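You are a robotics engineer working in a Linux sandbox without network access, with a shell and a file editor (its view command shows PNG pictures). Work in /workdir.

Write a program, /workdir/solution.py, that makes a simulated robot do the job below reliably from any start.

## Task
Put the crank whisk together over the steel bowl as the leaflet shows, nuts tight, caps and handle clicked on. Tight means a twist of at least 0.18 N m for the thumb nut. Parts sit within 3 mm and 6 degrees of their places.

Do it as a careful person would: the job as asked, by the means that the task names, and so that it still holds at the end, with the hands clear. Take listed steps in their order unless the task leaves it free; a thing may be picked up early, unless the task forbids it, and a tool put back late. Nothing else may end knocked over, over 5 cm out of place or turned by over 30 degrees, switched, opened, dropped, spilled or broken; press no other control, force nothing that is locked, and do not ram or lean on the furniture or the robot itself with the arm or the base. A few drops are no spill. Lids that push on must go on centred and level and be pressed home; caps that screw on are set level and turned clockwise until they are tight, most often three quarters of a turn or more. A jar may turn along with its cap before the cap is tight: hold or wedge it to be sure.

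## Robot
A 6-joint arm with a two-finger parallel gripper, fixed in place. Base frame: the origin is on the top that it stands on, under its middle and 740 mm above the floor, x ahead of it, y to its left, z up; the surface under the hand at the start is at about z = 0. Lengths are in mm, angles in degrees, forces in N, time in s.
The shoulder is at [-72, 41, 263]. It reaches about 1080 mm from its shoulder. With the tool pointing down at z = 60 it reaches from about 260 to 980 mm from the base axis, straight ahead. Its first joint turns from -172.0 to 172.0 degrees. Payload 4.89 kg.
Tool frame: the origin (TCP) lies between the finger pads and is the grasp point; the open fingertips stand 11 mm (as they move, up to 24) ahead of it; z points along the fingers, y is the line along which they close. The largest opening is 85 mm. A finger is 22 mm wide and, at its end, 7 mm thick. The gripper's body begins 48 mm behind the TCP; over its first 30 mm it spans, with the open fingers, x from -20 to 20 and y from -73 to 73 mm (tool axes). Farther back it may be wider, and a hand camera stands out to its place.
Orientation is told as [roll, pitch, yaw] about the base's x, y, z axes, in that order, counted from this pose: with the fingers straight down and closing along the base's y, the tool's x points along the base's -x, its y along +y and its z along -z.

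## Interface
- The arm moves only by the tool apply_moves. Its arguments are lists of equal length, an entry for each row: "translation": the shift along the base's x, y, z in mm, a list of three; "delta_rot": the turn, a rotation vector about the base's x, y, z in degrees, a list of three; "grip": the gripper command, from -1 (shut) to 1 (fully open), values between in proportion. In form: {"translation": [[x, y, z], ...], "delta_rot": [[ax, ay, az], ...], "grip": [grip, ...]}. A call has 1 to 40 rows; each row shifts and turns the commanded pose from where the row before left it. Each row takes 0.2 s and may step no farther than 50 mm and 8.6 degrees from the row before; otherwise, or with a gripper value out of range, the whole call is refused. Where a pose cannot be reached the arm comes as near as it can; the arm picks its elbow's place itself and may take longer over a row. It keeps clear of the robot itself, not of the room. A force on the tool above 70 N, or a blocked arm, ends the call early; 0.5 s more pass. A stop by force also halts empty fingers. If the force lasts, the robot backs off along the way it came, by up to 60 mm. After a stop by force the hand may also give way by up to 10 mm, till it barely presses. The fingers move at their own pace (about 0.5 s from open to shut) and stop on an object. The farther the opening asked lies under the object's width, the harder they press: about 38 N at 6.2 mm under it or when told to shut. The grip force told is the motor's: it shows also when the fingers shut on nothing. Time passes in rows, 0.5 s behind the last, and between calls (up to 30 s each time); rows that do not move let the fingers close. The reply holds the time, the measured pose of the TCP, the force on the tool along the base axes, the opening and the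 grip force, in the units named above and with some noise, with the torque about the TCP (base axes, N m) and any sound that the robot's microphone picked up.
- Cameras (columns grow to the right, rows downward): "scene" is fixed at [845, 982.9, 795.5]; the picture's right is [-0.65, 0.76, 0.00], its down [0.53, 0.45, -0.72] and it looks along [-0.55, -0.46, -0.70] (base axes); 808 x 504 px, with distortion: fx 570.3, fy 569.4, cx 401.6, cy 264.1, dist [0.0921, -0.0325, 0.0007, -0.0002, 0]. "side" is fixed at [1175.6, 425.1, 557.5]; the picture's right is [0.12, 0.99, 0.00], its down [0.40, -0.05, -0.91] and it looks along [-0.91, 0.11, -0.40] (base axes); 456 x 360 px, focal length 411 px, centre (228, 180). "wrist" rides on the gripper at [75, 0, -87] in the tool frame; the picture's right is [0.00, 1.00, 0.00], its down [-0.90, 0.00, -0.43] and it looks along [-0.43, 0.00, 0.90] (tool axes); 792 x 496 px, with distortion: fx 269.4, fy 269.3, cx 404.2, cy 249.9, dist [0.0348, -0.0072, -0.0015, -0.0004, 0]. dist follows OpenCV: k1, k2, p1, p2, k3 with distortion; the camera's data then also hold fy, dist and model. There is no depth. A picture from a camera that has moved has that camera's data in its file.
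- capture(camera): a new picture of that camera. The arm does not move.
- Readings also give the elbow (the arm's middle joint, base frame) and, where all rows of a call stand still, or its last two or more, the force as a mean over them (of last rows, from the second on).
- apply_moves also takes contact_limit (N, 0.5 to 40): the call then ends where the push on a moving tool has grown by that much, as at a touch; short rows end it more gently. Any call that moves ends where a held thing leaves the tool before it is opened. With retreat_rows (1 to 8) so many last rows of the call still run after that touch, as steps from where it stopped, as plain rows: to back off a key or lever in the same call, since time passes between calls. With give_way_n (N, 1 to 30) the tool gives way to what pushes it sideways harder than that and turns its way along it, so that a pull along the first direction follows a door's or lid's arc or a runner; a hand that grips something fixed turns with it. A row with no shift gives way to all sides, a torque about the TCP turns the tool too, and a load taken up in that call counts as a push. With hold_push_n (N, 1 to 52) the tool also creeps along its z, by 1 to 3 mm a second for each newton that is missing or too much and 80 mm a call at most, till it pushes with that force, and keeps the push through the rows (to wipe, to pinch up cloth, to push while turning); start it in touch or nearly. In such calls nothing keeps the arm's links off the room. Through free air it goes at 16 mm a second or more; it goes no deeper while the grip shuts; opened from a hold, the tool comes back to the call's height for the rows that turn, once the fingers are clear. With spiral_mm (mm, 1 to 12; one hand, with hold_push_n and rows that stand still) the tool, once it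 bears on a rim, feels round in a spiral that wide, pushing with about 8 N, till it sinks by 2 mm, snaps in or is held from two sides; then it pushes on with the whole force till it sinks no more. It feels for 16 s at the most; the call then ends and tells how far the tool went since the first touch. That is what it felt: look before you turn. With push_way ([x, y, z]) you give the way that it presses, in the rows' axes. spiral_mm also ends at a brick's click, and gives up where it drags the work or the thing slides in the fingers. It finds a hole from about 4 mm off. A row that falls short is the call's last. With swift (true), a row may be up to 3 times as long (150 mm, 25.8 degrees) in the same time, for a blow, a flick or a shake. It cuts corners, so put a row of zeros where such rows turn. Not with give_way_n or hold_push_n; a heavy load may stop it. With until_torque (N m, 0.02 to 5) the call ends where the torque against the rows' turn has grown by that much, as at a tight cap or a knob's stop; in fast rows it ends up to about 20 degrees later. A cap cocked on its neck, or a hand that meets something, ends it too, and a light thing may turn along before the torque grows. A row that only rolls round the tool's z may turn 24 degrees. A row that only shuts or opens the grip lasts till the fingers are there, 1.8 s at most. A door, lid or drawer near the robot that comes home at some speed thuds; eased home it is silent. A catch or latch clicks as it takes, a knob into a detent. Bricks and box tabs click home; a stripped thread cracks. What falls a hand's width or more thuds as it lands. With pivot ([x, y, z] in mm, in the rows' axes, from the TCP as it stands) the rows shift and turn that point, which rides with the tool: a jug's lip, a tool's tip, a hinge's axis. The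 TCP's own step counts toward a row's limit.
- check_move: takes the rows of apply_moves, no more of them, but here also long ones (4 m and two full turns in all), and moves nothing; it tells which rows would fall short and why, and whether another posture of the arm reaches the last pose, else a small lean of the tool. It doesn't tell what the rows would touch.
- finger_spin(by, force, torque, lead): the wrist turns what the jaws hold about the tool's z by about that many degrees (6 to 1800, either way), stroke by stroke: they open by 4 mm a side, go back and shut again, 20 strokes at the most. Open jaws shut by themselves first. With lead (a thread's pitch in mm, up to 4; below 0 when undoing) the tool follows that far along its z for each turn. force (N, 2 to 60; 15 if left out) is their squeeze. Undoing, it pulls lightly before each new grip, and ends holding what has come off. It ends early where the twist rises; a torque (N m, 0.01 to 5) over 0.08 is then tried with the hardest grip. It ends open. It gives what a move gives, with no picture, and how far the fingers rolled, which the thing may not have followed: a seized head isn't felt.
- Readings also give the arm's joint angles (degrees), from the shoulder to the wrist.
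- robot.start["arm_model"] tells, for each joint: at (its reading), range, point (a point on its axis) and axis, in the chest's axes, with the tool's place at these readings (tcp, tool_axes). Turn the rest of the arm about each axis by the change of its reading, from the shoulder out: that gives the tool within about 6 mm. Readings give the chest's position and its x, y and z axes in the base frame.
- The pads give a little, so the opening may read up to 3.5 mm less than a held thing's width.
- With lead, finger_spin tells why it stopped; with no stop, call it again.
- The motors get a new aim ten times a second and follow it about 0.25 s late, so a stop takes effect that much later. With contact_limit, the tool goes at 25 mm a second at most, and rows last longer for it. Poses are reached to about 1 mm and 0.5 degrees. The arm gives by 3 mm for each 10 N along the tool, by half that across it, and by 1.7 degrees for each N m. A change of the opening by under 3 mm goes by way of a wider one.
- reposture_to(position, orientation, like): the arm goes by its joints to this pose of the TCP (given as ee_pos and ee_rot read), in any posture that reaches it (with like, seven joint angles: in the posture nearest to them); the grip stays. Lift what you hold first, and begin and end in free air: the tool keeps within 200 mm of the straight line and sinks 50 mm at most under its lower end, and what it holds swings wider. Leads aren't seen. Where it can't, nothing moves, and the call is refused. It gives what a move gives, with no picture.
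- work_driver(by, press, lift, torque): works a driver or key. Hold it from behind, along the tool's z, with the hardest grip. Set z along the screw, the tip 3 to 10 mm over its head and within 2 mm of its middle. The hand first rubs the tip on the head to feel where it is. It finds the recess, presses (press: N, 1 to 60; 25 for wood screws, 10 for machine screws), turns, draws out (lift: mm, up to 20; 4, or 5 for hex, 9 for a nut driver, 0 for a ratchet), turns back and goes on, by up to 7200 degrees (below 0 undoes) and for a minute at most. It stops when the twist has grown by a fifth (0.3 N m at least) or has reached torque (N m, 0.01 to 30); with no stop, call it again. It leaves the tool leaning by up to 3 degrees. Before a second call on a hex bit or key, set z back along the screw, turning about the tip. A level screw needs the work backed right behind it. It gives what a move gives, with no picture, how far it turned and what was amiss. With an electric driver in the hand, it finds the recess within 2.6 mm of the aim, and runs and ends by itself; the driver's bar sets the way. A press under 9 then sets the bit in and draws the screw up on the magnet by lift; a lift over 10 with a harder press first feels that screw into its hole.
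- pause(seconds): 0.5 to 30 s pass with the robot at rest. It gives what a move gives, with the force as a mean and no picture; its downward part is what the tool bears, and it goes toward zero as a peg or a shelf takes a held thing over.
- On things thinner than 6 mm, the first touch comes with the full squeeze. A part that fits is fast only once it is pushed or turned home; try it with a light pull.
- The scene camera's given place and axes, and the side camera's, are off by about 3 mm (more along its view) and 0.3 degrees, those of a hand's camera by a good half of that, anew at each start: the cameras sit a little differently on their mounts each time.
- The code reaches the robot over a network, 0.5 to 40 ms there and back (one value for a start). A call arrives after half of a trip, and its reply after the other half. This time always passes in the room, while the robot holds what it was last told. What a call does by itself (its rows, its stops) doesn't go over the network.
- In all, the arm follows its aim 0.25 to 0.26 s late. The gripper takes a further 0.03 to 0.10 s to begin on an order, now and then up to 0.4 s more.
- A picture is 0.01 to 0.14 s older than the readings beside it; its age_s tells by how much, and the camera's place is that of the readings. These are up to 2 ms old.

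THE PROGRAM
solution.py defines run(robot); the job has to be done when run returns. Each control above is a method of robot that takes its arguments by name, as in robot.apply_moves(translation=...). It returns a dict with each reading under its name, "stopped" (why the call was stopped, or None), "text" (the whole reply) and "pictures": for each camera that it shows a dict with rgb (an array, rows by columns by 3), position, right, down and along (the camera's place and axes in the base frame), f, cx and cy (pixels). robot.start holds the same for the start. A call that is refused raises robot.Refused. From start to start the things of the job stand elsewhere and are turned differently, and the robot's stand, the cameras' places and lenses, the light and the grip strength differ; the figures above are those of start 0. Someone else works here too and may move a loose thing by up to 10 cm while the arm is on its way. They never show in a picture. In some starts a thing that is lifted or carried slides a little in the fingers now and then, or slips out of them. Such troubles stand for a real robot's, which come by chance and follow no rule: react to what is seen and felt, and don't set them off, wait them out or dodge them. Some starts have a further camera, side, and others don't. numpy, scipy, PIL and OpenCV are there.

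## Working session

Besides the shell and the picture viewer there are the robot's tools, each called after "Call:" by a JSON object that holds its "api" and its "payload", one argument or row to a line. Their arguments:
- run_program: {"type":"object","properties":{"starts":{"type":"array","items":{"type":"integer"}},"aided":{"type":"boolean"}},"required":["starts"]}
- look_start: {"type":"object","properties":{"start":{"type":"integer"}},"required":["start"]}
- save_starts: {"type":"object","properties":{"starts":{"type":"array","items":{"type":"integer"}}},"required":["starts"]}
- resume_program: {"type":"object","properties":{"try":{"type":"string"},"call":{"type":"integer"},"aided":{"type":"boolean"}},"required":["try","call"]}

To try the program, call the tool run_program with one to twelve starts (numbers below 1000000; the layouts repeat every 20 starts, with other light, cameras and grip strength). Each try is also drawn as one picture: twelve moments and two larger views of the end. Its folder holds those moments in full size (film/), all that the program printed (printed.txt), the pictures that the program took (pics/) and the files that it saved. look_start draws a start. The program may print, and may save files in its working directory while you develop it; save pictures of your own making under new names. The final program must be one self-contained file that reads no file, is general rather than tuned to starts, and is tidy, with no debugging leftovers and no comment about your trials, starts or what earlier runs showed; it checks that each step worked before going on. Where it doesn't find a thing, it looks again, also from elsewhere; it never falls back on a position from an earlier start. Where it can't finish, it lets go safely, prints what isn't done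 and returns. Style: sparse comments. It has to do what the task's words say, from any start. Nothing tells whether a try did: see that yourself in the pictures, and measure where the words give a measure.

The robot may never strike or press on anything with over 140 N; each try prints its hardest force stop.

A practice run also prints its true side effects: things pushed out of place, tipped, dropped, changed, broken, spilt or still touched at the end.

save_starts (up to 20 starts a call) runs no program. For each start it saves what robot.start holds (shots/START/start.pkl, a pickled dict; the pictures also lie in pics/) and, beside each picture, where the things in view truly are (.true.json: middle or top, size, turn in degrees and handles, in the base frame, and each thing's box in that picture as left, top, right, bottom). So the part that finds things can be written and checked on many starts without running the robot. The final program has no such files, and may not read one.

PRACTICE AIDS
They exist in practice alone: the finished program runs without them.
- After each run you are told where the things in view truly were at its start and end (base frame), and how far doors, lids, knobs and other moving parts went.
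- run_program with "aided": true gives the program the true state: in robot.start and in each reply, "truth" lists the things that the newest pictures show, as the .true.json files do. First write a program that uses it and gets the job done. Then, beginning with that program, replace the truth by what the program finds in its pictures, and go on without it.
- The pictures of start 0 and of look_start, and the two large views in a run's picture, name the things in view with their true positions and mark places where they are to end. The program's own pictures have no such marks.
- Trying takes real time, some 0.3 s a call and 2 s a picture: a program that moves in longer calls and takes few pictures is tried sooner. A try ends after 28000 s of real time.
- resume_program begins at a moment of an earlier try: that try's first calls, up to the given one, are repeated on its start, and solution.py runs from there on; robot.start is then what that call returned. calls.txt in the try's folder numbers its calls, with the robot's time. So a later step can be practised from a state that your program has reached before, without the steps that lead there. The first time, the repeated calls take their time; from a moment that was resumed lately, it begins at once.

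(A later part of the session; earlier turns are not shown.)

```bash
cd /workdir; cat src/g_scene.py
```

```text
# ---------------------------------------------------------------- knowing the table

LARGE = ("stand", "rack", "bowl", "bridge", "leaflet")
VIVID = ("funnel", "crank", "blue cap", "gear")
STOCK = [*LARGE, "funnel", "ring", "crank", "blue cap", "handle", *2 * ["gear", "whisk", "spacer", "nut", "cap"]]


class Scene:
    """Where the things are, and the looking that keeps this true."""

    def __init__(self, robot, arm):
        self.robot, self.arm = robot, arm
        self.lens = View(robot.start["pictures"]["wrist"], arm.tool, 85.0)
        self.mount = self.lens.mount = arm.tool.inverse() @ self.lens.fixed
        self.things, self.walls, self.unknown, self.reserved = [], [], [], []
        self.tint, self.table, self.half = None, None, None
        self.misses, self.fallen = [], set()  # parts that were not where they were taken to be; kinds that may have tumbled

    @property
    def held(self):
        return self.arm.held

    def all(self, kind):
        return [thing for thing in self.things if thing.kind == kind]

    def solids(self, *without):
        return self.walls + self.unknown + [solid for thing in self.things if thing not in (self.held, *without) for solid in thing.solids]

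    def cover(self, *without):
        return [MOUNT_PLATE, *[solid for thing in self.things if thing not in without for solid in thing.cover]]

    def picture(self):
        reply = self.robot.capture(camera="wrist")
        view = View(reply["pictures"]["wrist"], self.arm.tool, self.arm.width, self.mount)
        keep(view, self, reply)  #D
        return view if self.tint is None else label_colours(view, self.tint)

    def tolls(self, lattice):
        """What passing each node costs: an empty hand keeps high, a load low and over bare table."""
        if self.held is None:
            return np.broadcast_to(np.maximum(165 - lattice.levels, 0) / 50, lattice.nodes.shape)
        offsets = np.array([tool.R @ self.held.seat.p for tool in lattice.spine])
        ground = flat(lattice.places[:, :, 0] + offsets[:, None]).reshape(-1, 3) + 8 * Z
        deep = [MOUNT_PLATE, *(rod(100, 0, 99).moved(bowl.pose) for bowl in self.all("bowl") if bowl is not self.held)]
        risky = (Obstacles(deep).distances(ground).min(0) < 25) | (np.abs(self.table.into(ground)[:, :2]) > self.half - 70).any(1)
        crowded = Obstacles(self.solids()).distances(ground).min(0) < 25
        return (8 * risky + 1.5 * crowded).reshape(len(offsets), -1, 1) + np.abs(lattice.levels - 40) / 60

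    def travel(self, goal, opening=None):
        """Takes the hand to a pose, slowly where it is tight; tells whether there was a way."""
        arm, solids = self.arm, self.solids()
        if posture(goal) is None:
            return False
        if opening is not None and (opening < arm.opening or Clearance(solids, opening).of_hand(arm.aim) > 4):
            arm.opening = opening
        lattice = Lattice(Clearance(solids, arm.opening) if self.held is None else
                          Clearance(solids, arm.width, self.held.seat.out(skin_of(self.held.kind))), arm.aim, goal)
        way = lattice.way(self.tolls(lattice))
        if way is None or way[1].min() < 8: log("   way", way and way[1].min())  #D
        if way is None or not arm.reaches(way[0]):
            return False
        try:
            arm.follow(way[0], np.clip(1.8 * way[1], 7, 36 if self.held is None else 26))
        finally:
            if "on something outside" in (arm.reply["stopped"] or ""):
                self.walls = [Solid(wall.pose, wall.half + 25, False) for wall in self.walls]
        if opening not in (None, arm.opening):
            arm.grip(opening)
        return True

    def view_from(self, tool):
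        """A list with the picture from this pose, empty if the hand does not get there."""
        try:
            return [self.picture()] if self.travel(tool, 85) else []
        except Trouble as trouble:  #D
            log("TROUBLE looking", str(trouble))  #D
            return []  #D
        except Trouble:
            return []

    def vantage(self, point, yaw, lean, distance):
        tool = tool_pose(ZERO, yaw, lean)
        camera = tool @ self.mount
        return tool.shifted(point - camera.p - distance * (turn(10 * camera.R[:, 0]) @ camera.axis))

    def inspect(self, points, centres, distance, most, own=None, leans=(0, 25)):
        """Pictures that between them show the points, or a good part of their own thing, from near by and from different sides."""
        options = [self.vantage(centre, yaw, lean, distance) for centre in centres for yaw in range(0, 360, 45) for lean in leans]
        options = [tool for tool in options if posture(tool) is not None]
        cover, sights, worth = self.cover(own), [], []
        for tool in options:
            self.lens.tool = tool
            offset = points - self.lens.camera.p
            sights.append(unit(offset))
            shown = self.lens.shows(points, cover, 25)
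            worth.append(shown * np.minimum(distance / norm(offset), 1) ** 2 * (own is None or shown.mean() > 0.2))
        sights, worth, views = np.array(sights), np.array(worth), []
        clearance = Clearance(self.solids(), 85)
        while len(views) < most and worth.any():
            now = posture(self.arm.aim)
            trips = [0 if now is None else np.abs(posture(tool) - now).max() for tool in options]
            best = np.argmax(worth.sum(1) / (1 + np.array(trips) / 600))
            seen = self.view_from(options[best]) if clearance.strain([options[best]]) < 1.2 else []
            if seen:
                views += seen
                worth *= 1 - worth[best] * (0.4 + 0.6 * np.exp(((sights * sights[best]).sum(-1) - 1) / 0.1))
            worth[best] = 0
        return views

    def overview(self):
        """High pictures round the place that the scene camera looks at."""
        camera = View(self.robot.start["pictures"]["scene"]).camera
        middle = camera.p - camera.axis * camera.p[2] / camera.axis[2]
        offset = flat(middle - SHOULDER)
        over = flat(SHOULDER) + unit(offset) * np.clip(norm(offset), 480, 620) + 420 * Z
        if not self.things:
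            self.arm.follow([self.arm.aim.shifted(max(420 - self.arm.aim.p[2], 0) * Z)], 36)
        views = [view for yaw in (-135, -45, 45, 135) for view in self.view_from(tool_pose(over, bearing(offset) + yaw, 5))]
        if not views:
            raise Trouble("no way to a place to look from")
        self.tint = table_tint(views, middle) if self.tint is None else self.tint
        views = [label_colours(view, self.tint) for view in views]
        for name in {"scene", "side"} & set(self.robot.start["pictures"]):
            view = View(self.robot.capture(camera=name)["pictures"][name])
            views.append(label_colours(view, table_tint([view], middle)))
        if self.table is None:
            self.table, self.half = Search(views, Pose(middle), (950, 950)).table()
        return views

    def raise_walls(self):
        """The room's walls stand at the table's edges behind the leaflet, where a sill juts out, and behind the bowl."""
        for thing in self.all("leaflet") + self.all("bowl"):
            place = self.table.into(thing.pose.p)[:2]
            axis = np.argmin(self.half - np.abs(place)) if not self.walls else 1 - axis
            spans = [(-1500, 1500), (-1500, 1500), (-100, 1500)]
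            spans[axis] = sorted(np.sign(place[axis]) * (self.half[axis] + np.array([-30 * (thing.kind == "leaflet"), 300])))
            self.walls.append(box(*spans).moved(self.table))

    def survey(self):
        views = self.overview()
        self.identify(Search(views, self.table, self.half), LARGE)
        if self.missing(LARGE):
            views += self.inspect_all(views, [])
            self.identify(Search(views, self.table, self.half, self.things), LARGE)
        if self.missing(("stand", "bowl", "bridge")):
            raise Trouble(f"not found: {', '.join(self.missing(LARGE))}")
        self.raise_walls()
        views += self.inspect_all(views, self.things)
        for attempt in range(3):
            bridge = self.loose("bridge")[0]
            close = self.inspect(bridge.pose.out(frame_of(60, 29, 12)), [bridge.pose.out(12 * Z)], 205, 4)
            if self.refine(bridge, close[-1:], 10) > 0.25:
                break
            self.seek(bridge)
        close = [view for view in close if (likeness(bridge, [view], self.cover(bridge)) or 0) > 0.7]
        self.refine(bridge, close)
        calibrate(self.mount, [view for view in views[::2] + close if view.tool], [bridge, *self.all("stand")])
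        log("mount", self.mount.p)  #D
        for thing in self.things:
            if thing is not bridge:
                self.refine(thing, views + close, 12)
        self.identify(Search(views + close, self.table, self.half, self.things))
        for whisk in self.all("whisk"):
            self.refine(whisk, self.look_at(whisk), 6)

    def inspect_all(self, views, known):
        """Closer pictures of every place that the given views do not show to be bare."""
        points = Search(views, self.table, self.half, known).doubtful()
        points = points[Obstacles([MOUNT_PLATE, *self.solids()]).distances(points).min(0) > 8]
        self.unknown = [box((-1500, 1500), (-1500, 1500), (0, 150))]
        try:
            return self.inspect(points, np.unique(np.round(points / [130, 130, 10]), axis=0) * [130, 130, 10], 350, 8)
        finally:
            self.unknown = []

    def missing(self, kinds=STOCK):
        return [kind for kind in dict.fromkeys(kinds) if len(self.all(kind)) < STOCK.count(kind)]

    def refine(self, thing, views, search=0.0, doubt=10.0):
        """Fits a thing that rests on the table to the nearest views; returns the share of its outline that is matched."""
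        middle = thing.pose.out(LOOKS[thing.kind].inner)
        cover = self.cover(thing)
        views = [view for view in views if view.shows(middle, cover).mean() > 0.3]
        blur = [norm(view.camera.p - thing.pose.p) / view.focal[0] * (1 if view.tool else 3) for view in views]
        views = [views[i] for i in np.argsort(blur)[:5] if blur[i] < min(blur) + 1.2]
        if not views or not len(thing.shape.edges):
            return 0.0
        turns = 60 < thing.pose.tilt < 150 or thing.kind in ("stand", "rack", "bridge", "crank")
        if thing.kind == "whisk" and len(views) > 2:
            pose, matched = self.fit_whisk(thing, views, cover, search)
        else:
            seeds = [thing.pose @ upright(ZERO, yaw) for yaw in ((0, -1.3, 1.3, -2.6, 2.6) if thing.kind == "stand" else (0,))]
            pose, matched = best_fit(thing.shape, seeds, views, SLIDE_TURN if turns else SLIDE, cover, search, doubt=doubt)
        if thing.kind == "crank" and pose.tilt < 10:
            pose = best_fit(LEVER, [pose @ upright(ZERO, yaw) for yaw in (0, -18, 18)], views, TURN, cover, 10, True)[0]
            pose, matched = fit(thing.shape, pose, views, SLIDE_TURN, cover, doubt=2)
        if matched > 0.25:
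            thing.pose = pose
        return matched

    @staticmethod
    def fit_whisk(thing, views, cover, search):
        """A whisk may lean on something or hang; most often it lies flat, which is told more exactly."""
        pose, matched = fit(thing.shape, thing.pose, views, np.r_[SHIFT, swings(*thing.pose.R.T[:2])], cover, search)
        if pose.tilt > 70 and pose.p[2] < 36:
            tilt = LYING if pose.tilt < 105 else NOSED
            lying = Pose(flat(pose.p) + whisk_height(tilt) * Z, resting("whisk", tilt, bearing(pose.axis)).R)
            lying, share = fit(thing.shape, lying, views, SLIDE_TURN, cover, 3)
            log("   whisk", pose.tilt, pose.p[2], matched, share)  #D
            if share > matched - 0.08:
                return lying, share
        return pose, matched

    def look_at(self, thing, distance=200):
        """Close pictures of a thing, or of both ends of the stand; from farther off and more aslant where the hand has no room."""
        points, views = thing.shape.edges[::4, 0], []
        parts = [points[(side * points[:, 0] > 40) & (points[:, 2] < 20)] for side in (-1, 1)] if thing.kind == "stand" else [points]
        for part in map(thing.pose.out, parts):
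            seen = []
            for scale, leans in ((1, (0, 25)), (1.4, (0, 25, 45)), (2, (-15, 10, 35, 55))):
                if len(seen) < 2:
                    seen += self.inspect(part, [part.mean(0)], scale * distance, 4 - len(parts) - len(seen), thing, leans)
            views += seen
        return views

    def measure(self, thing, ways, poses=None, shape=None, search=4.0, least=0.3):
        """Fits a thing, from the likeliest of some poses, to close pictures from several sides; tells whether they show it."""
        views, cover, poses = self.look_at(thing), self.cover(thing), poses or [thing.pose]
        if views and thing.kind == "stand":
            rests = [upright(ZERO, thing.pose.yaw + yaw) for yaw in range(-24, 25, 2)]
            found = Search(views, Pose(flat(thing.pose.p)), (230, 230)).candidates("stand", rests, 1)
            poses += [seen.pose @ upright(ZERO, yaw) for seen in found for yaw in (-1.5, -0.75, 0, 0.75, 1.5)]
        pose, matched = best_fit(shape or thing.shape, poses, views, ways, cover, search, True) if views else (None, 0.0)
        log("  measure", thing.kind, views and pose.p - thing.pose.p, views and turn_vector(pose.R @ thing.pose.R.T), matched, len(views))  #D
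        if matched > least:
            thing.pose = pose
        return matched > least

    def examine(self, thing):
        """Finds out how a part lies that may have tumbled; tells whether it is there."""
        def best_of(poses, search):
            fits = [fit(thing.shape, pose, views, SLIDE_TURN, cover, search, thing.kind in HOLLOW) for pose in poses]
            return max(fits, key=lambda item: item[1] + (0.15 * bore_shown(thing.kind, item[0], views, cover) if thing.kind in BORED else 0))

        views, cover = self.look_at(thing, 240 if thing.kind in HOLLOW else 170), self.cover(thing)
        if not views:
            return False
        place = flat(thing.skin.mean(0)) + self.level_under(thing) * Z
        rests = leanings(thing) if thing.kind in HOLLOW else tumbles(thing.kind)
        pose, matched = best_of([rest.shifted(place) for rest in rests], 14 if thing.kind in (*HOLLOW, "handle") else 8)
        log("  examine", thing.kind, pose.p, pose.tilt, matched)  #D
        if thing.kind in BORED and 45 < pose.tilt < 135 and matched > 0.25:
            middle = Pose(pose.out(skin_of(thing.kind)).mean(0))
            views += [view for yaw in (0, 180) for view in self.view_from(self.vantage(middle.p, bearing(pose.axis) + yaw, 25, 170))]
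            pose, matched = best_of([middle @ spin @ middle.inverse() @ pose for spin in spins(180)], 5)
            log("   ends", bearing(pose.axis), matched, bore_shown(thing.kind, pose, views, cover), len(views))  #D
        if len(views) > 1 and (matched < 0.6 or thing.kind in HOLLOW):
            askew, share = fit(thing.shape, pose, views, np.r_[SHIFT, swings(X, Y, Z)], cover, 4, thing.kind in HOLLOW)
            log("   askew", askew.tilt, askew.p - pose.p, share)  #D
            pose, matched = (askew, share) if share > matched + 0.1 else (pose, matched)
        least = 0.18 if thing.kind in VIVID else 0.55 if thing.kind in ("cap", "spacer") else 0.3
        found = matched > least and apart(Thing(thing.kind, pose), Obstacles(cover))
        if found:
            thing.pose, thing.fell = pose, True
        return found

    def level_under(self, thing):
        """The height of the nearest level surface under a part's middle; the bridge may also span the bowl."""
        middle = thing.skin.mean(0)
        props = [solid for other in self.things if other.kind in ("stand", "rack", "bridge") and other is not thing
                 for solid in other.solids if not solid.round]
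        props += [bowl.solids[-1] for bowl in self.all("bowl") if thing.kind == "bridge"]
        tops = [solid.pose.p[2] + solid.half[2] for solid in props if Obstacles([solid]).gap(flat(middle)[None] + solid.pose.p[2] * Z) < 2]
        return max((top for top in tops if top < middle[2]), default=0.0)

    def candidates(self, search, kind, tumbled):
        if not tumbled:
            return search.candidates(kind, LOOKS[kind].rests, 10 if kind == "whisk" else 4)
        found = [(thing, level) for level in (0, 18, 112, 145) for thing in search.candidates(
            kind, [rest.shifted(level * Z) for rest in tumbles(kind)], 10 if kind == "whisk" else 3)]
        return sorted((thing for thing, level in found if abs(self.level_under(thing) - level) < 12), key=lambda thing: -thing.score)

    def best_match(self, search, kind, tumbled):
        """The likeliest thing of a kind, fitted to the pictures, and how sure it is."""
        best, surest = None, 0.0
        for thing in self.candidates(search, kind, tumbled):
            matched = 0.6 if kind == "leaflet" else self.refine(thing, search.views, 12 if kind in LARGE else 6)
            sure = thing.score + (2 * matched - 0.5 if kind == "whisk" else max(matched, 0.5 * (kind in LARGE)))
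            sure -= 0.25 * np.clip(sum(miss.kind == kind and norm(miss.pose.p - thing.pose.p) < 12 for miss in self.misses) - 1, 0, 2)
            log("  candidate", kind, thing.pose.p, thing.pose.tilt, thing.score, matched)  #D
            if not apart(thing, Obstacles(self.cover())):
                continue
            if sure > surest:
                best, surest = thing, sure
            if sure > 1.1:
                break
        return best, surest

    def identify(self, search, kinds=STOCK, thorough=False):
        """Adds the missing things that the search shows, the plainest first."""
        for bar, anyhow in ((1.1, False), (0.75, False), (0.7, True))[:2 + thorough]:
            for kind in self.missing(kinds):
                for attempt in range(3):
                    tumbled = anyhow or kind in self.fallen
                    thing, sure = self.best_match(search, kind, tumbled) if self.missing([kind]) else (None, 0)
                    if sure < bar:
                        break
                    self.things.append(thing)
                    search.explain(thing)
                    if tumbled and kind in (*TILTS, *HOLLOW) and not self.examine(thing):
                        self.things.remove(thing)
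        self.fallen &= set(self.missing())

    def forget_moved(self, views, middle, span):
        """Drops the loose parts near a place that the views no longer show there."""
        near = [thing for thing in self.things if thing.host is None and thing.kind not in ("leaflet", "stand", "rack")
                and norm(flat(thing.pose.p - middle)) < span]
        shares = [likeness(thing, views, self.cover(thing)) for thing in near]
        gone = [thing for thing, share in zip(near, shares) if share is not None and share < 0.35]
        log("  gone", [(thing.kind, share) for thing, share in zip(near, shares) if share is not None and share < 0.7])  #D
        for thing in gone:
            self.forget(thing)

    def forget(self, thing):
        self.things.remove(thing)
        if thing.fell or any(miss.kind == thing.kind for miss in self.misses):
            self.fallen.add(thing.kind)

    def seek(self, thing):
        """Looks round its last place for a part that is not there any more."""
        known = list(self.things)
        self.forget(thing)
        self.misses.append(thing)
        middle, span = flat(thing.pose.p) + 10 * Z, 150 + norm(LOOKS[thing.kind].inner[:, :2]).max()
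        views = self.inspect(middle + sheet_of((-span, span), (-span, span), 0, 40), middle + 70 * circle(4), 330, 3)
        if views:
            self.forget_moved(views, middle, span)
            gone = [other.kind for other in known if other not in self.things]
            self.identify(Search(views, Pose(flat(middle)), (span + 50, span + 50), self.things), gone, True)

    def loose(self, kind):
        """The parts of this kind that are not built in yet; looks all over the table if none is known."""
        for attempt in range(3):
            found = [thing for thing in self.all(kind) if thing.host is None]
            if found:
                return found
            if attempt < 2:
                views = self.overview()
                self.forget_moved(views, self.table.p, np.inf)
                views += self.inspect_all(views, self.things)
                search = Search(views, self.table, self.half, self.things)
                self.identify(search)
                self.identify(search, [kind], True)
        raise Missing(f"the {kind} is not to be found")
```

```bash
cd /workdir; cat src/i_job.py
```

```text
# ---------------------------------------------------------------- the job

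# How far over its seat a part first meets its host, the push that seats it, and the way it must still be screwed down.
Joint = collections.namedtuple("Joint", "entry force thread clicks", defaults=(0.0, False))
JOINTS = {"ring": Joint(5, 6), "bowl": Joint(12, 6), "spacer": Joint(65, 8), "bridge": Joint(25, 8), "nut": Joint(13, 6, thread=8),
          "whisk": Joint(99, 6), "gear": Joint(28, 6), "cap": Joint(10, 6, clicks=True), "funnel": Joint(28, 6), "crank": Joint(57, 8),
          "handle": Joint(18, 6, clicks=True), "blue cap": Joint(12, 6, clicks=True)}
ORDER = ["ring", "bowl", "spacer", "spacer", "bridge", "nut", "nut", "whisk", "whisk", "gear", "gear", "cap", "cap", "funnel", "crank",
         "handle", "blue cap"]
TURNING = {"nut": 90.0, "gear": 35.0}
CENTRED = {"ring": 1.8, "bowl": 1.5}
NUT_TORQUE, NUT_PITCH = 0.28, 1.25
AWKWARD = 10.0


class Job:
    def __init__(self, robot):
        self.robot, self.arm = robot, Arm(robot)
        self.scene = Scene(robot, self.arm)
        self.mishaps = (Trouble, robot.Refused, ValueError, IndexError)  # the last two: a fit to poor pictures may break down
        self.grip, self.lay, self.safe, self.done = None, None, None, 0
        self.barred, self.located, self.askew, self.holds = [], set(), set(), {}

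    def assemble(self):
        self.scene.survey()
        stand = self.make_room()
        recess, top = Pose(18 * Z), upright(133 * Z, 0 if stand.pose.into(SHOULDER)[1] < 0 else 180)
        self.clear_site([*Thing("bowl", stand.pose @ recess).solids, *Thing("bridge", stand.pose @ top).solids])
        self.install("ring", stand, recess)
        bowl = self.install("bowl", stand, recess)
        for side in (-1, 1):
            self.install("spacer", stand, Pose([side * POST, 0, 93]))
        bridge = self.install("bridge", stand, top)
        for side in (-1, 1):
            self.install("nut", stand, Pose([side * POST, 0, 145]))
        whisks = [self.install("whisk", bridge, Pose([side * SPINDLE, 0, 12])) for side in (-1, 1)]
        for whisk in whisks:
            self.install("gear", whisk, Pose(4 * Z))
        for whisk in whisks:
            self.install("cap", whisk, Pose(22 * Z))
        self.install("funnel", bridge, Pose([0, TAB, -16]))
        crank = self.install("crank", bridge, Pose(16 * Z))
        handle = self.install("handle", crank, Pose([CRANK_ARM, 0, 45]))
        self.install("blue cap", bridge, Pose(61 * Z))
        self.adjust(crank, handle, self.crank_correction, 2.5)
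        self.locate(stand)
        self.adjust(bowl, bowl, self.centring, 2.2)

    def install(self, kind, host, seat):
        self.barred = []
        for attempt in range(12):
            log("==", kind, attempt, self.arm.reply["time_s"], time.process_time())  #D
            if self.done >= UNTIL: raise Missing("the test ends here")  #D
            try:
                self.recover()
                self.find_lost(host.pose @ seat)
                if host not in self.located:
                    self.locate(host)
                self.goal = host.pose @ seat  #D
                thing = self.fetch(kind, host.pose @ seat)
                self.build_in(thing, host, seat)
                if kind in CENTRED:
                    self.adjust(thing, thing, self.centring, CENTRED[kind])
                self.done += 1
                return thing
            except self.mishaps as mishap:
                log("TROUBLE", str(mishap), "" if isinstance(mishap, Trouble) else traceback.format_exc())  #D
                reason = mishap
        raise Trouble(f"the {kind} could not be built in: {reason}")

    def recover(self):
        """Backs out of whatever went wrong, and sets down a held part."""
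        if self.arm.lost is not None and self.arm.opening < 8:
            self.arm.grip(8)
        if self.safe is not None:
            safe, self.safe = self.safe, None
            self.arm.follow([safe], 8)
        if self.arm.held is not None:
            self.set_down()

    def find_lost(self, goal=None):
        thing, self.arm.lost = self.arm.lost, None
        if thing is not None and not (goal and self.fell_into_place(thing, goal)):
            thing.fell = True
            self.scene.seek(thing)

    def fell_into_place(self, thing, goal):
        """Whether a part that was let go over its seat is now on it or part of the way down."""
        if norm(flat(thing.pose.p - goal.p)) > 15:
            return False
        poses = [Pose(goal.p + height * Z, thing.pose.R) for height in np.arange(0, JOINTS[thing.kind].entry, 7)]
        thing.pose = poses[0]
        return self.scene.measure(thing, slides(Z), poses) and self.in_sight(thing, self.scene.picture())

    def leave(self):
        """Ends with an empty hand, clear of everything."""
        for attempt in range(3):
            try:
                self.recover()
                any(self.scene.travel(self.arm.aim.shifted(rise * Z)) for rise in (90, 45))
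                return
            except self.mishaps:
                continue

    # ------------------------------------------------------------ taking and setting down

    def plan_to_build(self, thing, goal):
        grips = [grip for grip in grips_of(thing) if grip.cost < MAKESHIFT and (thing.kind != "nut" or grip.tool.axis[2] < -0.999)]
        return choose(self.scene, thing, grips, [goal], JOINTS[thing.kind].entry, TURNING.get(thing.kind, 0), self.barred)

    def plan_to_move(self, things, without=()):
        """A way to put one of the things on a free spot: turned up if it has tipped over, or else as it lies."""
        def plan(thing, tilt):
            spots = free_spots(self.scene, thing, tilt, thing.pose.roll)
            return choose(self.scene, thing, grips_of(thing), spots, 0, 0, self.barred, without)

        return cheapest(plan(thing, righted(thing.kind, thing.pose.tilt)) or tipped(thing) and plan(thing, thing.pose.tilt)
                        for thing in things)

    def plan_to_clear(self, things, moved):
        """A way to move the nearest loose part that makes it harder to get at one of these things."""
        def distance(other):
            return min(norm(flat(other.pose.p - thing.pose.p)) for thing in things)

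        near = [other for other in self.scene.things
                if other.host is None and other.kind in JOINTS and other not in moved and 0 < distance(other) < 190]
        free = self.plan_to_move(things, near)
        if free is None:
            return None
        tool = free.thing.pose @ free.spin @ free.grip.tool
        way = passing(tool, [free.back]) + passing(tool, free.lift) + [tool]
        hand = np.vstack([pose.out(points) for pose in way for points in (*hand_skin(round(free.grip.opening)),
                                                                          free.grip.tool.into(skin_of(free.thing.kind)))])
        gaps = {other: Obstacles(other.solids).gap(hand) for other in near}
        plans = (self.plan_to_move([other]) for other in sorted(near, key=gaps.get)[:2] if gaps[other] < 12)
        return next(filter(None, plans), None)

    def next_move(self, things, goal, moved):
        """A plan to build one of the things in, or else to move it or a neighbour; tells which of the two it is."""
        direct = cheapest(self.plan_to_build(thing, goal) for thing in things)
        if direct and direct.cost < AWKWARD:
            return direct, True
        things = [thing for thing in things if tipped(thing) or thing not in moved]
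        aside = self.plan_to_move(things)
        if things and not (aside and aside.cost - aside.grip.cost < AWKWARD):
            aside = cheapest([aside, self.plan_to_clear(things, moved)])
        return (direct, True) if direct and not (aside and aside.cost + 2 < direct.cost) else (aside, False)

    def fetch(self, kind, goal):
        """Takes a loose part in a way that suits its seat; first makes room or moves it if there is no good way."""
        moved = []
        for attempt in range(6):
            plan, direct = self.next_move(self.scene.loose(kind), goal, moved)
            if plan is None:
                break
            self.pick(plan)
            if direct:
                return plan.thing
            self.set_down()
            moved.append(plan.thing)
        self.barred = []
        self.scene.seek(self.scene.loose(kind)[0])
        raise Trouble("no way to take it")

    def in_sight(self, thing, view):
        share = likeness(thing, [view], self.scene.cover(thing))
        log("   share", share or -1.0)  #D
        return share is None or share > 0.5

    def confirm(self, thing):
        """Makes sure that a loose part is where it is taken to be."""
        scene = self.scene
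        view, before = scene.picture(), thing.pose
        matched = scene.refine(thing, [view], 5, doubt=4)
        log("  confirm", thing.pose.p, thing.pose.p - before.p, matched)  #D
        share = likeness(thing, [view], scene.cover(thing))
        if share is not None and matched < (0.45 if share < 0.5 else 0.12 if thing.kind in VIVID and share > 0.8 else 0.25):
            scene.seek(thing)
            raise Trouble("it is not where it was")

    def pick(self, plan):
        arm, thing, self.grip = self.arm, plan.thing, plan.grip
        log("  plan", thing.kind, thing.pose.tilt, angle_between(plan.grip.tool.axis, -Z), plan.grip.width, plan.grip.opening, plan.cost, plan.lift)  #D
        tool = thing.pose @ plan.spin @ plan.grip.tool
        if not (self.scene.travel(tool.shifted(plan.back), plan.grip.opening) and arm.reaches([tool])):
            self.barred.append(tool)
            raise Trouble("no way there")
        self.confirm(thing)
        thing.pose = thing.pose @ plan.spin
        tool, self.lay = thing.pose @ plan.grip.tool, thing.pose
        self.safe = tool.shifted(plan.back)
        arm.settle(self.safe, 1.5)
        if not arm.feel(tool.shifted(0.03 * plan.back), 12):
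            self.barred.append(tool)
            raise Trouble("the hand met something")
        arm.settle(tool, 0.7)
        arm.grip(0)
        if not self.take_hold(thing, tool):
            arm.lost = thing
            arm.grip(plan.grip.opening)
            raise Trouble("the grasp missed")
        self.safe = tool.shifted(plan.lift[-1])
        if not all(arm.feel(tool.shifted(shift), 15) for shift in plan.lift):
            self.barred.append(tool)
            arm.feel(tool, 8)
            self.release(None)
            raise Trouble("it is caught")
        self.safe = None
        if DROPS and DROPS[0][0] == thing.kind: test_drop(self)  #D

    def take_hold(self, thing, tool):
        """Notes how the part sits in the shut fingers, if they have it as planned."""
        arm, grip = self.arm, self.grip
        log("  width", arm.width, grip.width)  #D
        if abs(arm.width - grip.width + 0.5) > (4 if grip.cost < MAKESHIFT else 9) or arm.width < 0.6:
            return False
        pose = arm.tool @ grip.tool.inverse().shifted(arm.tool.into(tool.p) * (X + Z))
        views, cover, lever = [self.scene.picture()], self.scene.cover(thing), pose.p - arm.tool.p
        if thing.kind == "bowl":
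            seen, matched = fit(thing.shape, pose, views, np.r_[swings(Z, lever=lever), slides(Z), swings(X, Y, lever=lever)], cover, 5, True, 6)
            log("   hangs", seen.tilt, pose.tilt, matched)  #D
            if matched < 0.35 or angle_between(seen.axis, pose.axis) > 4:
                self.barred.append(tool)
                return False
        seen, matched = fit(thing.shape, pose, views, slides(unit(cross(Z, arm.tool.R[:, 1]))), cover, 6, True, 1.0)
        log("   held", (seen.p - pose.p) @ arm.tool.R, matched)  #D
        thing.pose = seen if matched > 0.45 else pose
        if norm(thing.pose.p - pose.p) > 4 and grip.cost < MAKESHIFT:
            return False
        thing.hand_over(arm)
        arm.held = thing
        return True

    def regard(self):
        """Measures whether the held part has slid down between the fingers, or swung round in them."""
        thing = self.arm.held
        views, cover, least = [self.scene.picture()], self.scene.cover(thing), 0.45
        pose, matched = fit(thing.shape, thing.pose, views, slides(Z), cover, 9, True)
        log("  in hand", pose.p[2] - thing.pose.p[2], matched)  #D
        if matched < least and thing.kind in CENTRED:
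            (pose, matched), least = fit(thing.shape, thing.pose, views, dangling(thing.pose, self.arm.tool), cover, 16, True, 6), 0.4
            log("  swung", pose.p - thing.pose.p, pose.tilt, matched)  #D
        if matched > least and norm(pose.p - thing.pose.p) > 1.2:
            thing.pose = pose

    def carry(self, seats, entry, turning=0.0):
        """Takes the held part over the handiest of the seats; returns its pose there, or None if there is no way."""
        thing = self.arm.held
        for strain, pose in placings(self.scene, thing, self.grip.tool, self.grip.width + 10, seats, entry, turning, 8):
            tool = pose @ thing.seat.inverse()
            if self.scene.travel(tool.shifted((entry + POISE) * Z)) and self.arm.reaches(line(self.arm.aim, tool.shifted(2 * Z))):
                self.safe = self.arm.aim
                self.regard()
                return pose
        return None

    def release(self, host):
        arm = self.arm
        thing = arm.let_go(host)
        roomy = Clearance(self.scene.solids(thing), self.grip.opening).of_hand(arm.tool) > 1
        arm.grip(self.grip.opening if roomy else self.grip.width + 10)
        self.withdraw(thing)

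    def withdraw(self, thing):
        arm = self.arm
        self.safe = arm.aim.shifted(easiest_way_in(Clearance(self.scene.solids(thing), arm.opening), arm.aim, thing)[1])
        arm.follow([self.safe], 12)
        self.safe = None

    def set_down(self):
        """Puts the held part on bare table: as it should stand if the grasp allows that, else as it is held."""
        arm, scene, thing = self.arm, self.scene, self.arm.held
        tilt, roll = self.lay.tilt, self.lay.roll
        rest = self.carry(free_spots(scene, thing, righted(thing.kind, tilt), roll), 0) or self.carry(free_spots(scene, thing, tilt, roll), 0)
        if rest is None:
            raise Trouble("no way to a free spot")
        arm.feel(rest.shifted(6 * Z) @ thing.seat.inverse(), 8)
        arm.press(4, 10)
        arm.ease()
        self.release(None)
        thing.pose = Pose(flat(thing.pose.p) + resting(thing.kind, rest.tilt, 0, roll).p[2] * Z, rest.R)
        if not (thing.fell and thing.kind in TILTS and scene.examine(thing)):
            self.confirm(thing)

    # ------------------------------------------------------------ building in

    def locate(self, host):
        """Measures a part that others are to go on; tells whether it was seen."""
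        self.located.add(host)
        if host.kind == "crank":
            return self.scene.measure(host, TURN, [host.pose @ spin for spin in spins(15)], LEVER, 10)
        return self.scene.measure(host, SLIDE if host.kind == "whisk" else SLIDE_TURN, search=8)

    def build_in(self, thing, host, seat):
        arm, joint = self.arm, JOINTS[thing.kind]
        goal = self.carry([host.pose @ seat], joint.entry, TURNING.get(thing.kind, 0))
        if goal is None:
            raise Trouble("no way to its place")
        seat = host.pose.inverse() @ goal
        for attempt in range(2):
            start = (goal @ thing.seat.inverse()).shifted((joint.entry + 7) * Z)
            if arm.feel(start, 8):
                arm.settle(start)
            if self.lower(thing, goal, joint, 3 + 2 * attempt):
                break
            arm.follow([arm.aim.shifted((self.safe.p[2] - arm.aim.p[2]) * Z), self.safe], 6)
            self.regard()
        else:
            self.located.discard(host)
            thing.fell = True
            self.set_down()
            raise Trouble("it does not go in")
        arm.ease()
        self.holds[thing] = self.grip._replace(tool=host.pose.inverse() @ arm.tool)
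        if joint.thread:
            self.tighten(thing, goal)
        else:
            self.release(None)
        thing.host, thing.seat = host, seat
        if not self.in_sight(thing, self.scene.picture()) and not self.scene.measure(thing, SLIDE):
            thing.hand_over(None)
            arm.lost = thing
            raise Trouble("it did not stay in its place")

    def lower(self, thing, goal, joint, spiral):
        """Lets the held part down to its seat by feel; tells whether it is home."""
        arm, close = self.arm, 7 if thing.kind == "ring" else min((joint.entry - joint.thread) / 2, 4.5)
        arm.heard = ""

        def left():
            return thing.pose.p[2] - goal.p[2] - joint.thread

        def clicked():
            return joint.clicks and arm.heard.rfind("snap") > arm.heard.rfind("pop")

        for stage in range(4):
            before = np.inf
            while -6 < left() < before - 2 and not clicked():
                before = left()
                arm.press(joint.force, int(np.clip(before, 0, 75) / 3) + 4)
                log("   at", thing.pose.p - goal.p, np.array(arm.reply["force"]))  #D
            before = left()
            if before < close or before > joint.entry + 10 or clicked():
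                break
            if thing.kind == "gear" and 11 < before < 21:
                axis, start = Pose(thing.pose.p), arm.aim
                angles = [*np.arange(2, 33, 2.0), *np.arange(24, -33, -2.0)][:40]
                arm.send([axis @ upright(ZERO, angle) @ axis.inverse() @ start for angle in angles],
                         hold_push_n=joint.force, push_way=[0, 0, -1])
            else:
                arm.press(joint.force, spiral_mm=spiral)
            log("   felt", thing.pose.p - goal.p, np.array(arm.reply["force"]))  #D
            if left() > before - 1.5:
                wedged = "held from two sides" in (arm.reply["stopped"] or "")
                self.regard()
                close += 3 * (wedged and joint.entry - joint.thread > 10)
                break
        if not clicked() and (norm(flat(thing.pose.p - goal.p)) > 4.5 or not -7 < left() < close):
            return False
        for force in (10, 14, 19) if joint.clicks else ():
            if not clicked():
                arm.press(force, 6)
                log("   push", force, thing.pose.p - goal.p, np.array(arm.reply["force"]))  #D
        return clicked() or not joint.clicks

    def tighten(self, thing, goal):
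        arm, top = self.arm, self.arm.tool.p[2]
        arm.let_go(None)
        arm.heard = ""
        for attempt in range(5):
            if "rose to the torque" not in arm.heard:
                arm.take(self.robot.finger_spin(by=1800, force=15, torque=NUT_TORQUE, lead=NUT_PITCH))
                log("   spun", top - arm.tool.p[2], arm.width)  #D
        thing.pose = thing.pose.shifted((arm.tool.p[2] - top) * Z)
        tight = "rose to the torque" in arm.heard and thing.pose.p[2] - goal.p[2] < 4.5
        arm.grip(max(arm.width, 42))
        self.withdraw(thing)
        if not tight:
            raise Trouble("it does not run down tight")

    # ------------------------------------------------------------ moving things a little

    def nudge(self, thing, grip, goal, force, rise=0.0):
        """Takes hold of a part where the grip's tool is and slides it to the goal; returns the pose at which the hand let go."""
        arm, tool = self.arm, grip.tool
        try:
            if self.scene.travel(tool.shifted(-50 * tool.axis), grip.opening):
                self.safe = arm.aim
                if arm.feel(tool, 10):
                    arm.settle(tool)
                    arm.grip(0)
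                    grasp = thing.pose.inverse() @ arm.tool
                    way = [(pose @ grasp).shifted(rise * Z) for pose in (thing.pose, *line(thing.pose, goal))]
                    arm.follow([*way, goal @ grasp], 2, contact_limit=force)
                    arm.settle(goal @ grasp, 0.4)
                    thing.pose, tool = goal, arm.tool
        finally:
            if self.safe is not None:
                self.safe = arm.aim.shifted(-50 * arm.aim.axis)
                arm.grip(grip.opening)
                self.recover()
        return tool

    def make_room(self):
        """Pulls the stand forward where it is too near the robot for the nuts to be turned; returns it."""
        scene = self.scene
        for attempt in range(10):
            stand = scene.loose("stand")[0]
            grip, goal, met = way_to_drag(scene, stand) or (None, None, [])
            if grip is None:
                break
            log("  drag", grip.tool.p, grip.tool.axis, goal.p - stand.pose.p, goal.yaw - stand.pose.yaw, len(met))  #D
            if met:
                scene.reserved = Thing("stand", goal).solids
                self.put_aside(self.plan_to_move(met))
                continue
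            with contextlib.suppress(*self.mishaps):
                self.nudge(stand, grip, goal, 40, 8)
            if not self.locate(stand):
                scene.seek(stand)
        return scene.loose("stand")[0]

    def put_aside(self, plan):
        with contextlib.suppress(*self.mishaps):
            if plan is not None:
                self.pick(plan)
        with contextlib.suppress(*self.mishaps):
            self.recover()
        self.find_lost()

    def clear_site(self, site):
        """Moves away the parts that these solids, once they are built up, would make hard to reach."""
        scene = self.scene
        scene.reserved = site
        for thing in [thing for thing in scene.things if thing.kind in JOINTS and thing.kind not in HOLLOW]:
            if self.arm.held is None and thing in scene.things and Obstacles(site).gap(thing.skin, far=200) < 130:
                scene.unknown = site
                later = self.plan_to_move([thing])
                scene.unknown = []
                now = self.plan_to_move([thing]) if later is None or later.cost > AWKWARD else None
                log("  site", thing.kind, now and now.cost, later and later.cost)  #D
                if now and (later is None or later.cost > now.cost + 5):
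                    self.put_aside(now)

    def centring(self, thing, within):
        poses = [upright(flat(thing.pose.p) + z * Z) for z in ((18, 22) if thing.kind == "ring" else (18,))]
        seated = self.scene.measure(thing, SLIDE, poses, search=8, least=0.42) and thing.pose.p[2] < 20
        if not seated and self.scene.examine(thing) and (thing.pose.tilt > 3.5 or thing.pose.p[2] > 21.5):
            self.located.discard(thing.host)
            thing.hand_over(None)
            raise Trouble(f"the {thing.kind} sits askew")
        return thing.host.pose @ Pose(thing.seat.p * Z, thing.seat.R) if norm(flat(thing.seat.p)) > within else None

    def crank_correction(self, crank, within):
        self.locate(crank)
        return crank.host.pose @ Pose(crank.seat.p) if abs(crank.seat.yaw) > within else None

    def adjust(self, thing, handle, correction, within):
        """Takes hold again and moves a built-in part to the pose that correction asks for, if any."""
        self.askew.discard(thing.kind)
        for attempt in range(5):
            goal, last = correction(thing, within), self.holds[handle]
            log("  adjust", thing.kind, thing.seat.p, thing.seat.yaw)  #D
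            if goal is None:
                return
            grip = hold_on(self.scene, handle, last._replace(tool=handle.host.pose @ last.tool))
            with contextlib.suppress(*self.mishaps):
                tool = self.nudge(thing, grip, goal, 10, float(thing is handle))
                self.holds[handle] = grip._replace(tool=handle.host.pose.inverse() @ tool)
        self.askew.add(thing.kind)


def run(robot):
    pick_test(robot)  #D
    job = Job(robot)
    try:
        job.assemble()
    except (Missing, *job.mishaps) as trouble:
        log("STOPPED", traceback.format_exc())  #D
        print(f"Stopped, as {trouble}. Not built in: {', '.join(ORDER[job.done:]) or 'nothing'}.")
    finally:  #D
        dump(job.scene)  #D
    job.leave()
    if job.askew:
        print(f"Not quite in its place: {', '.join(sorted(job.askew))}.")
```

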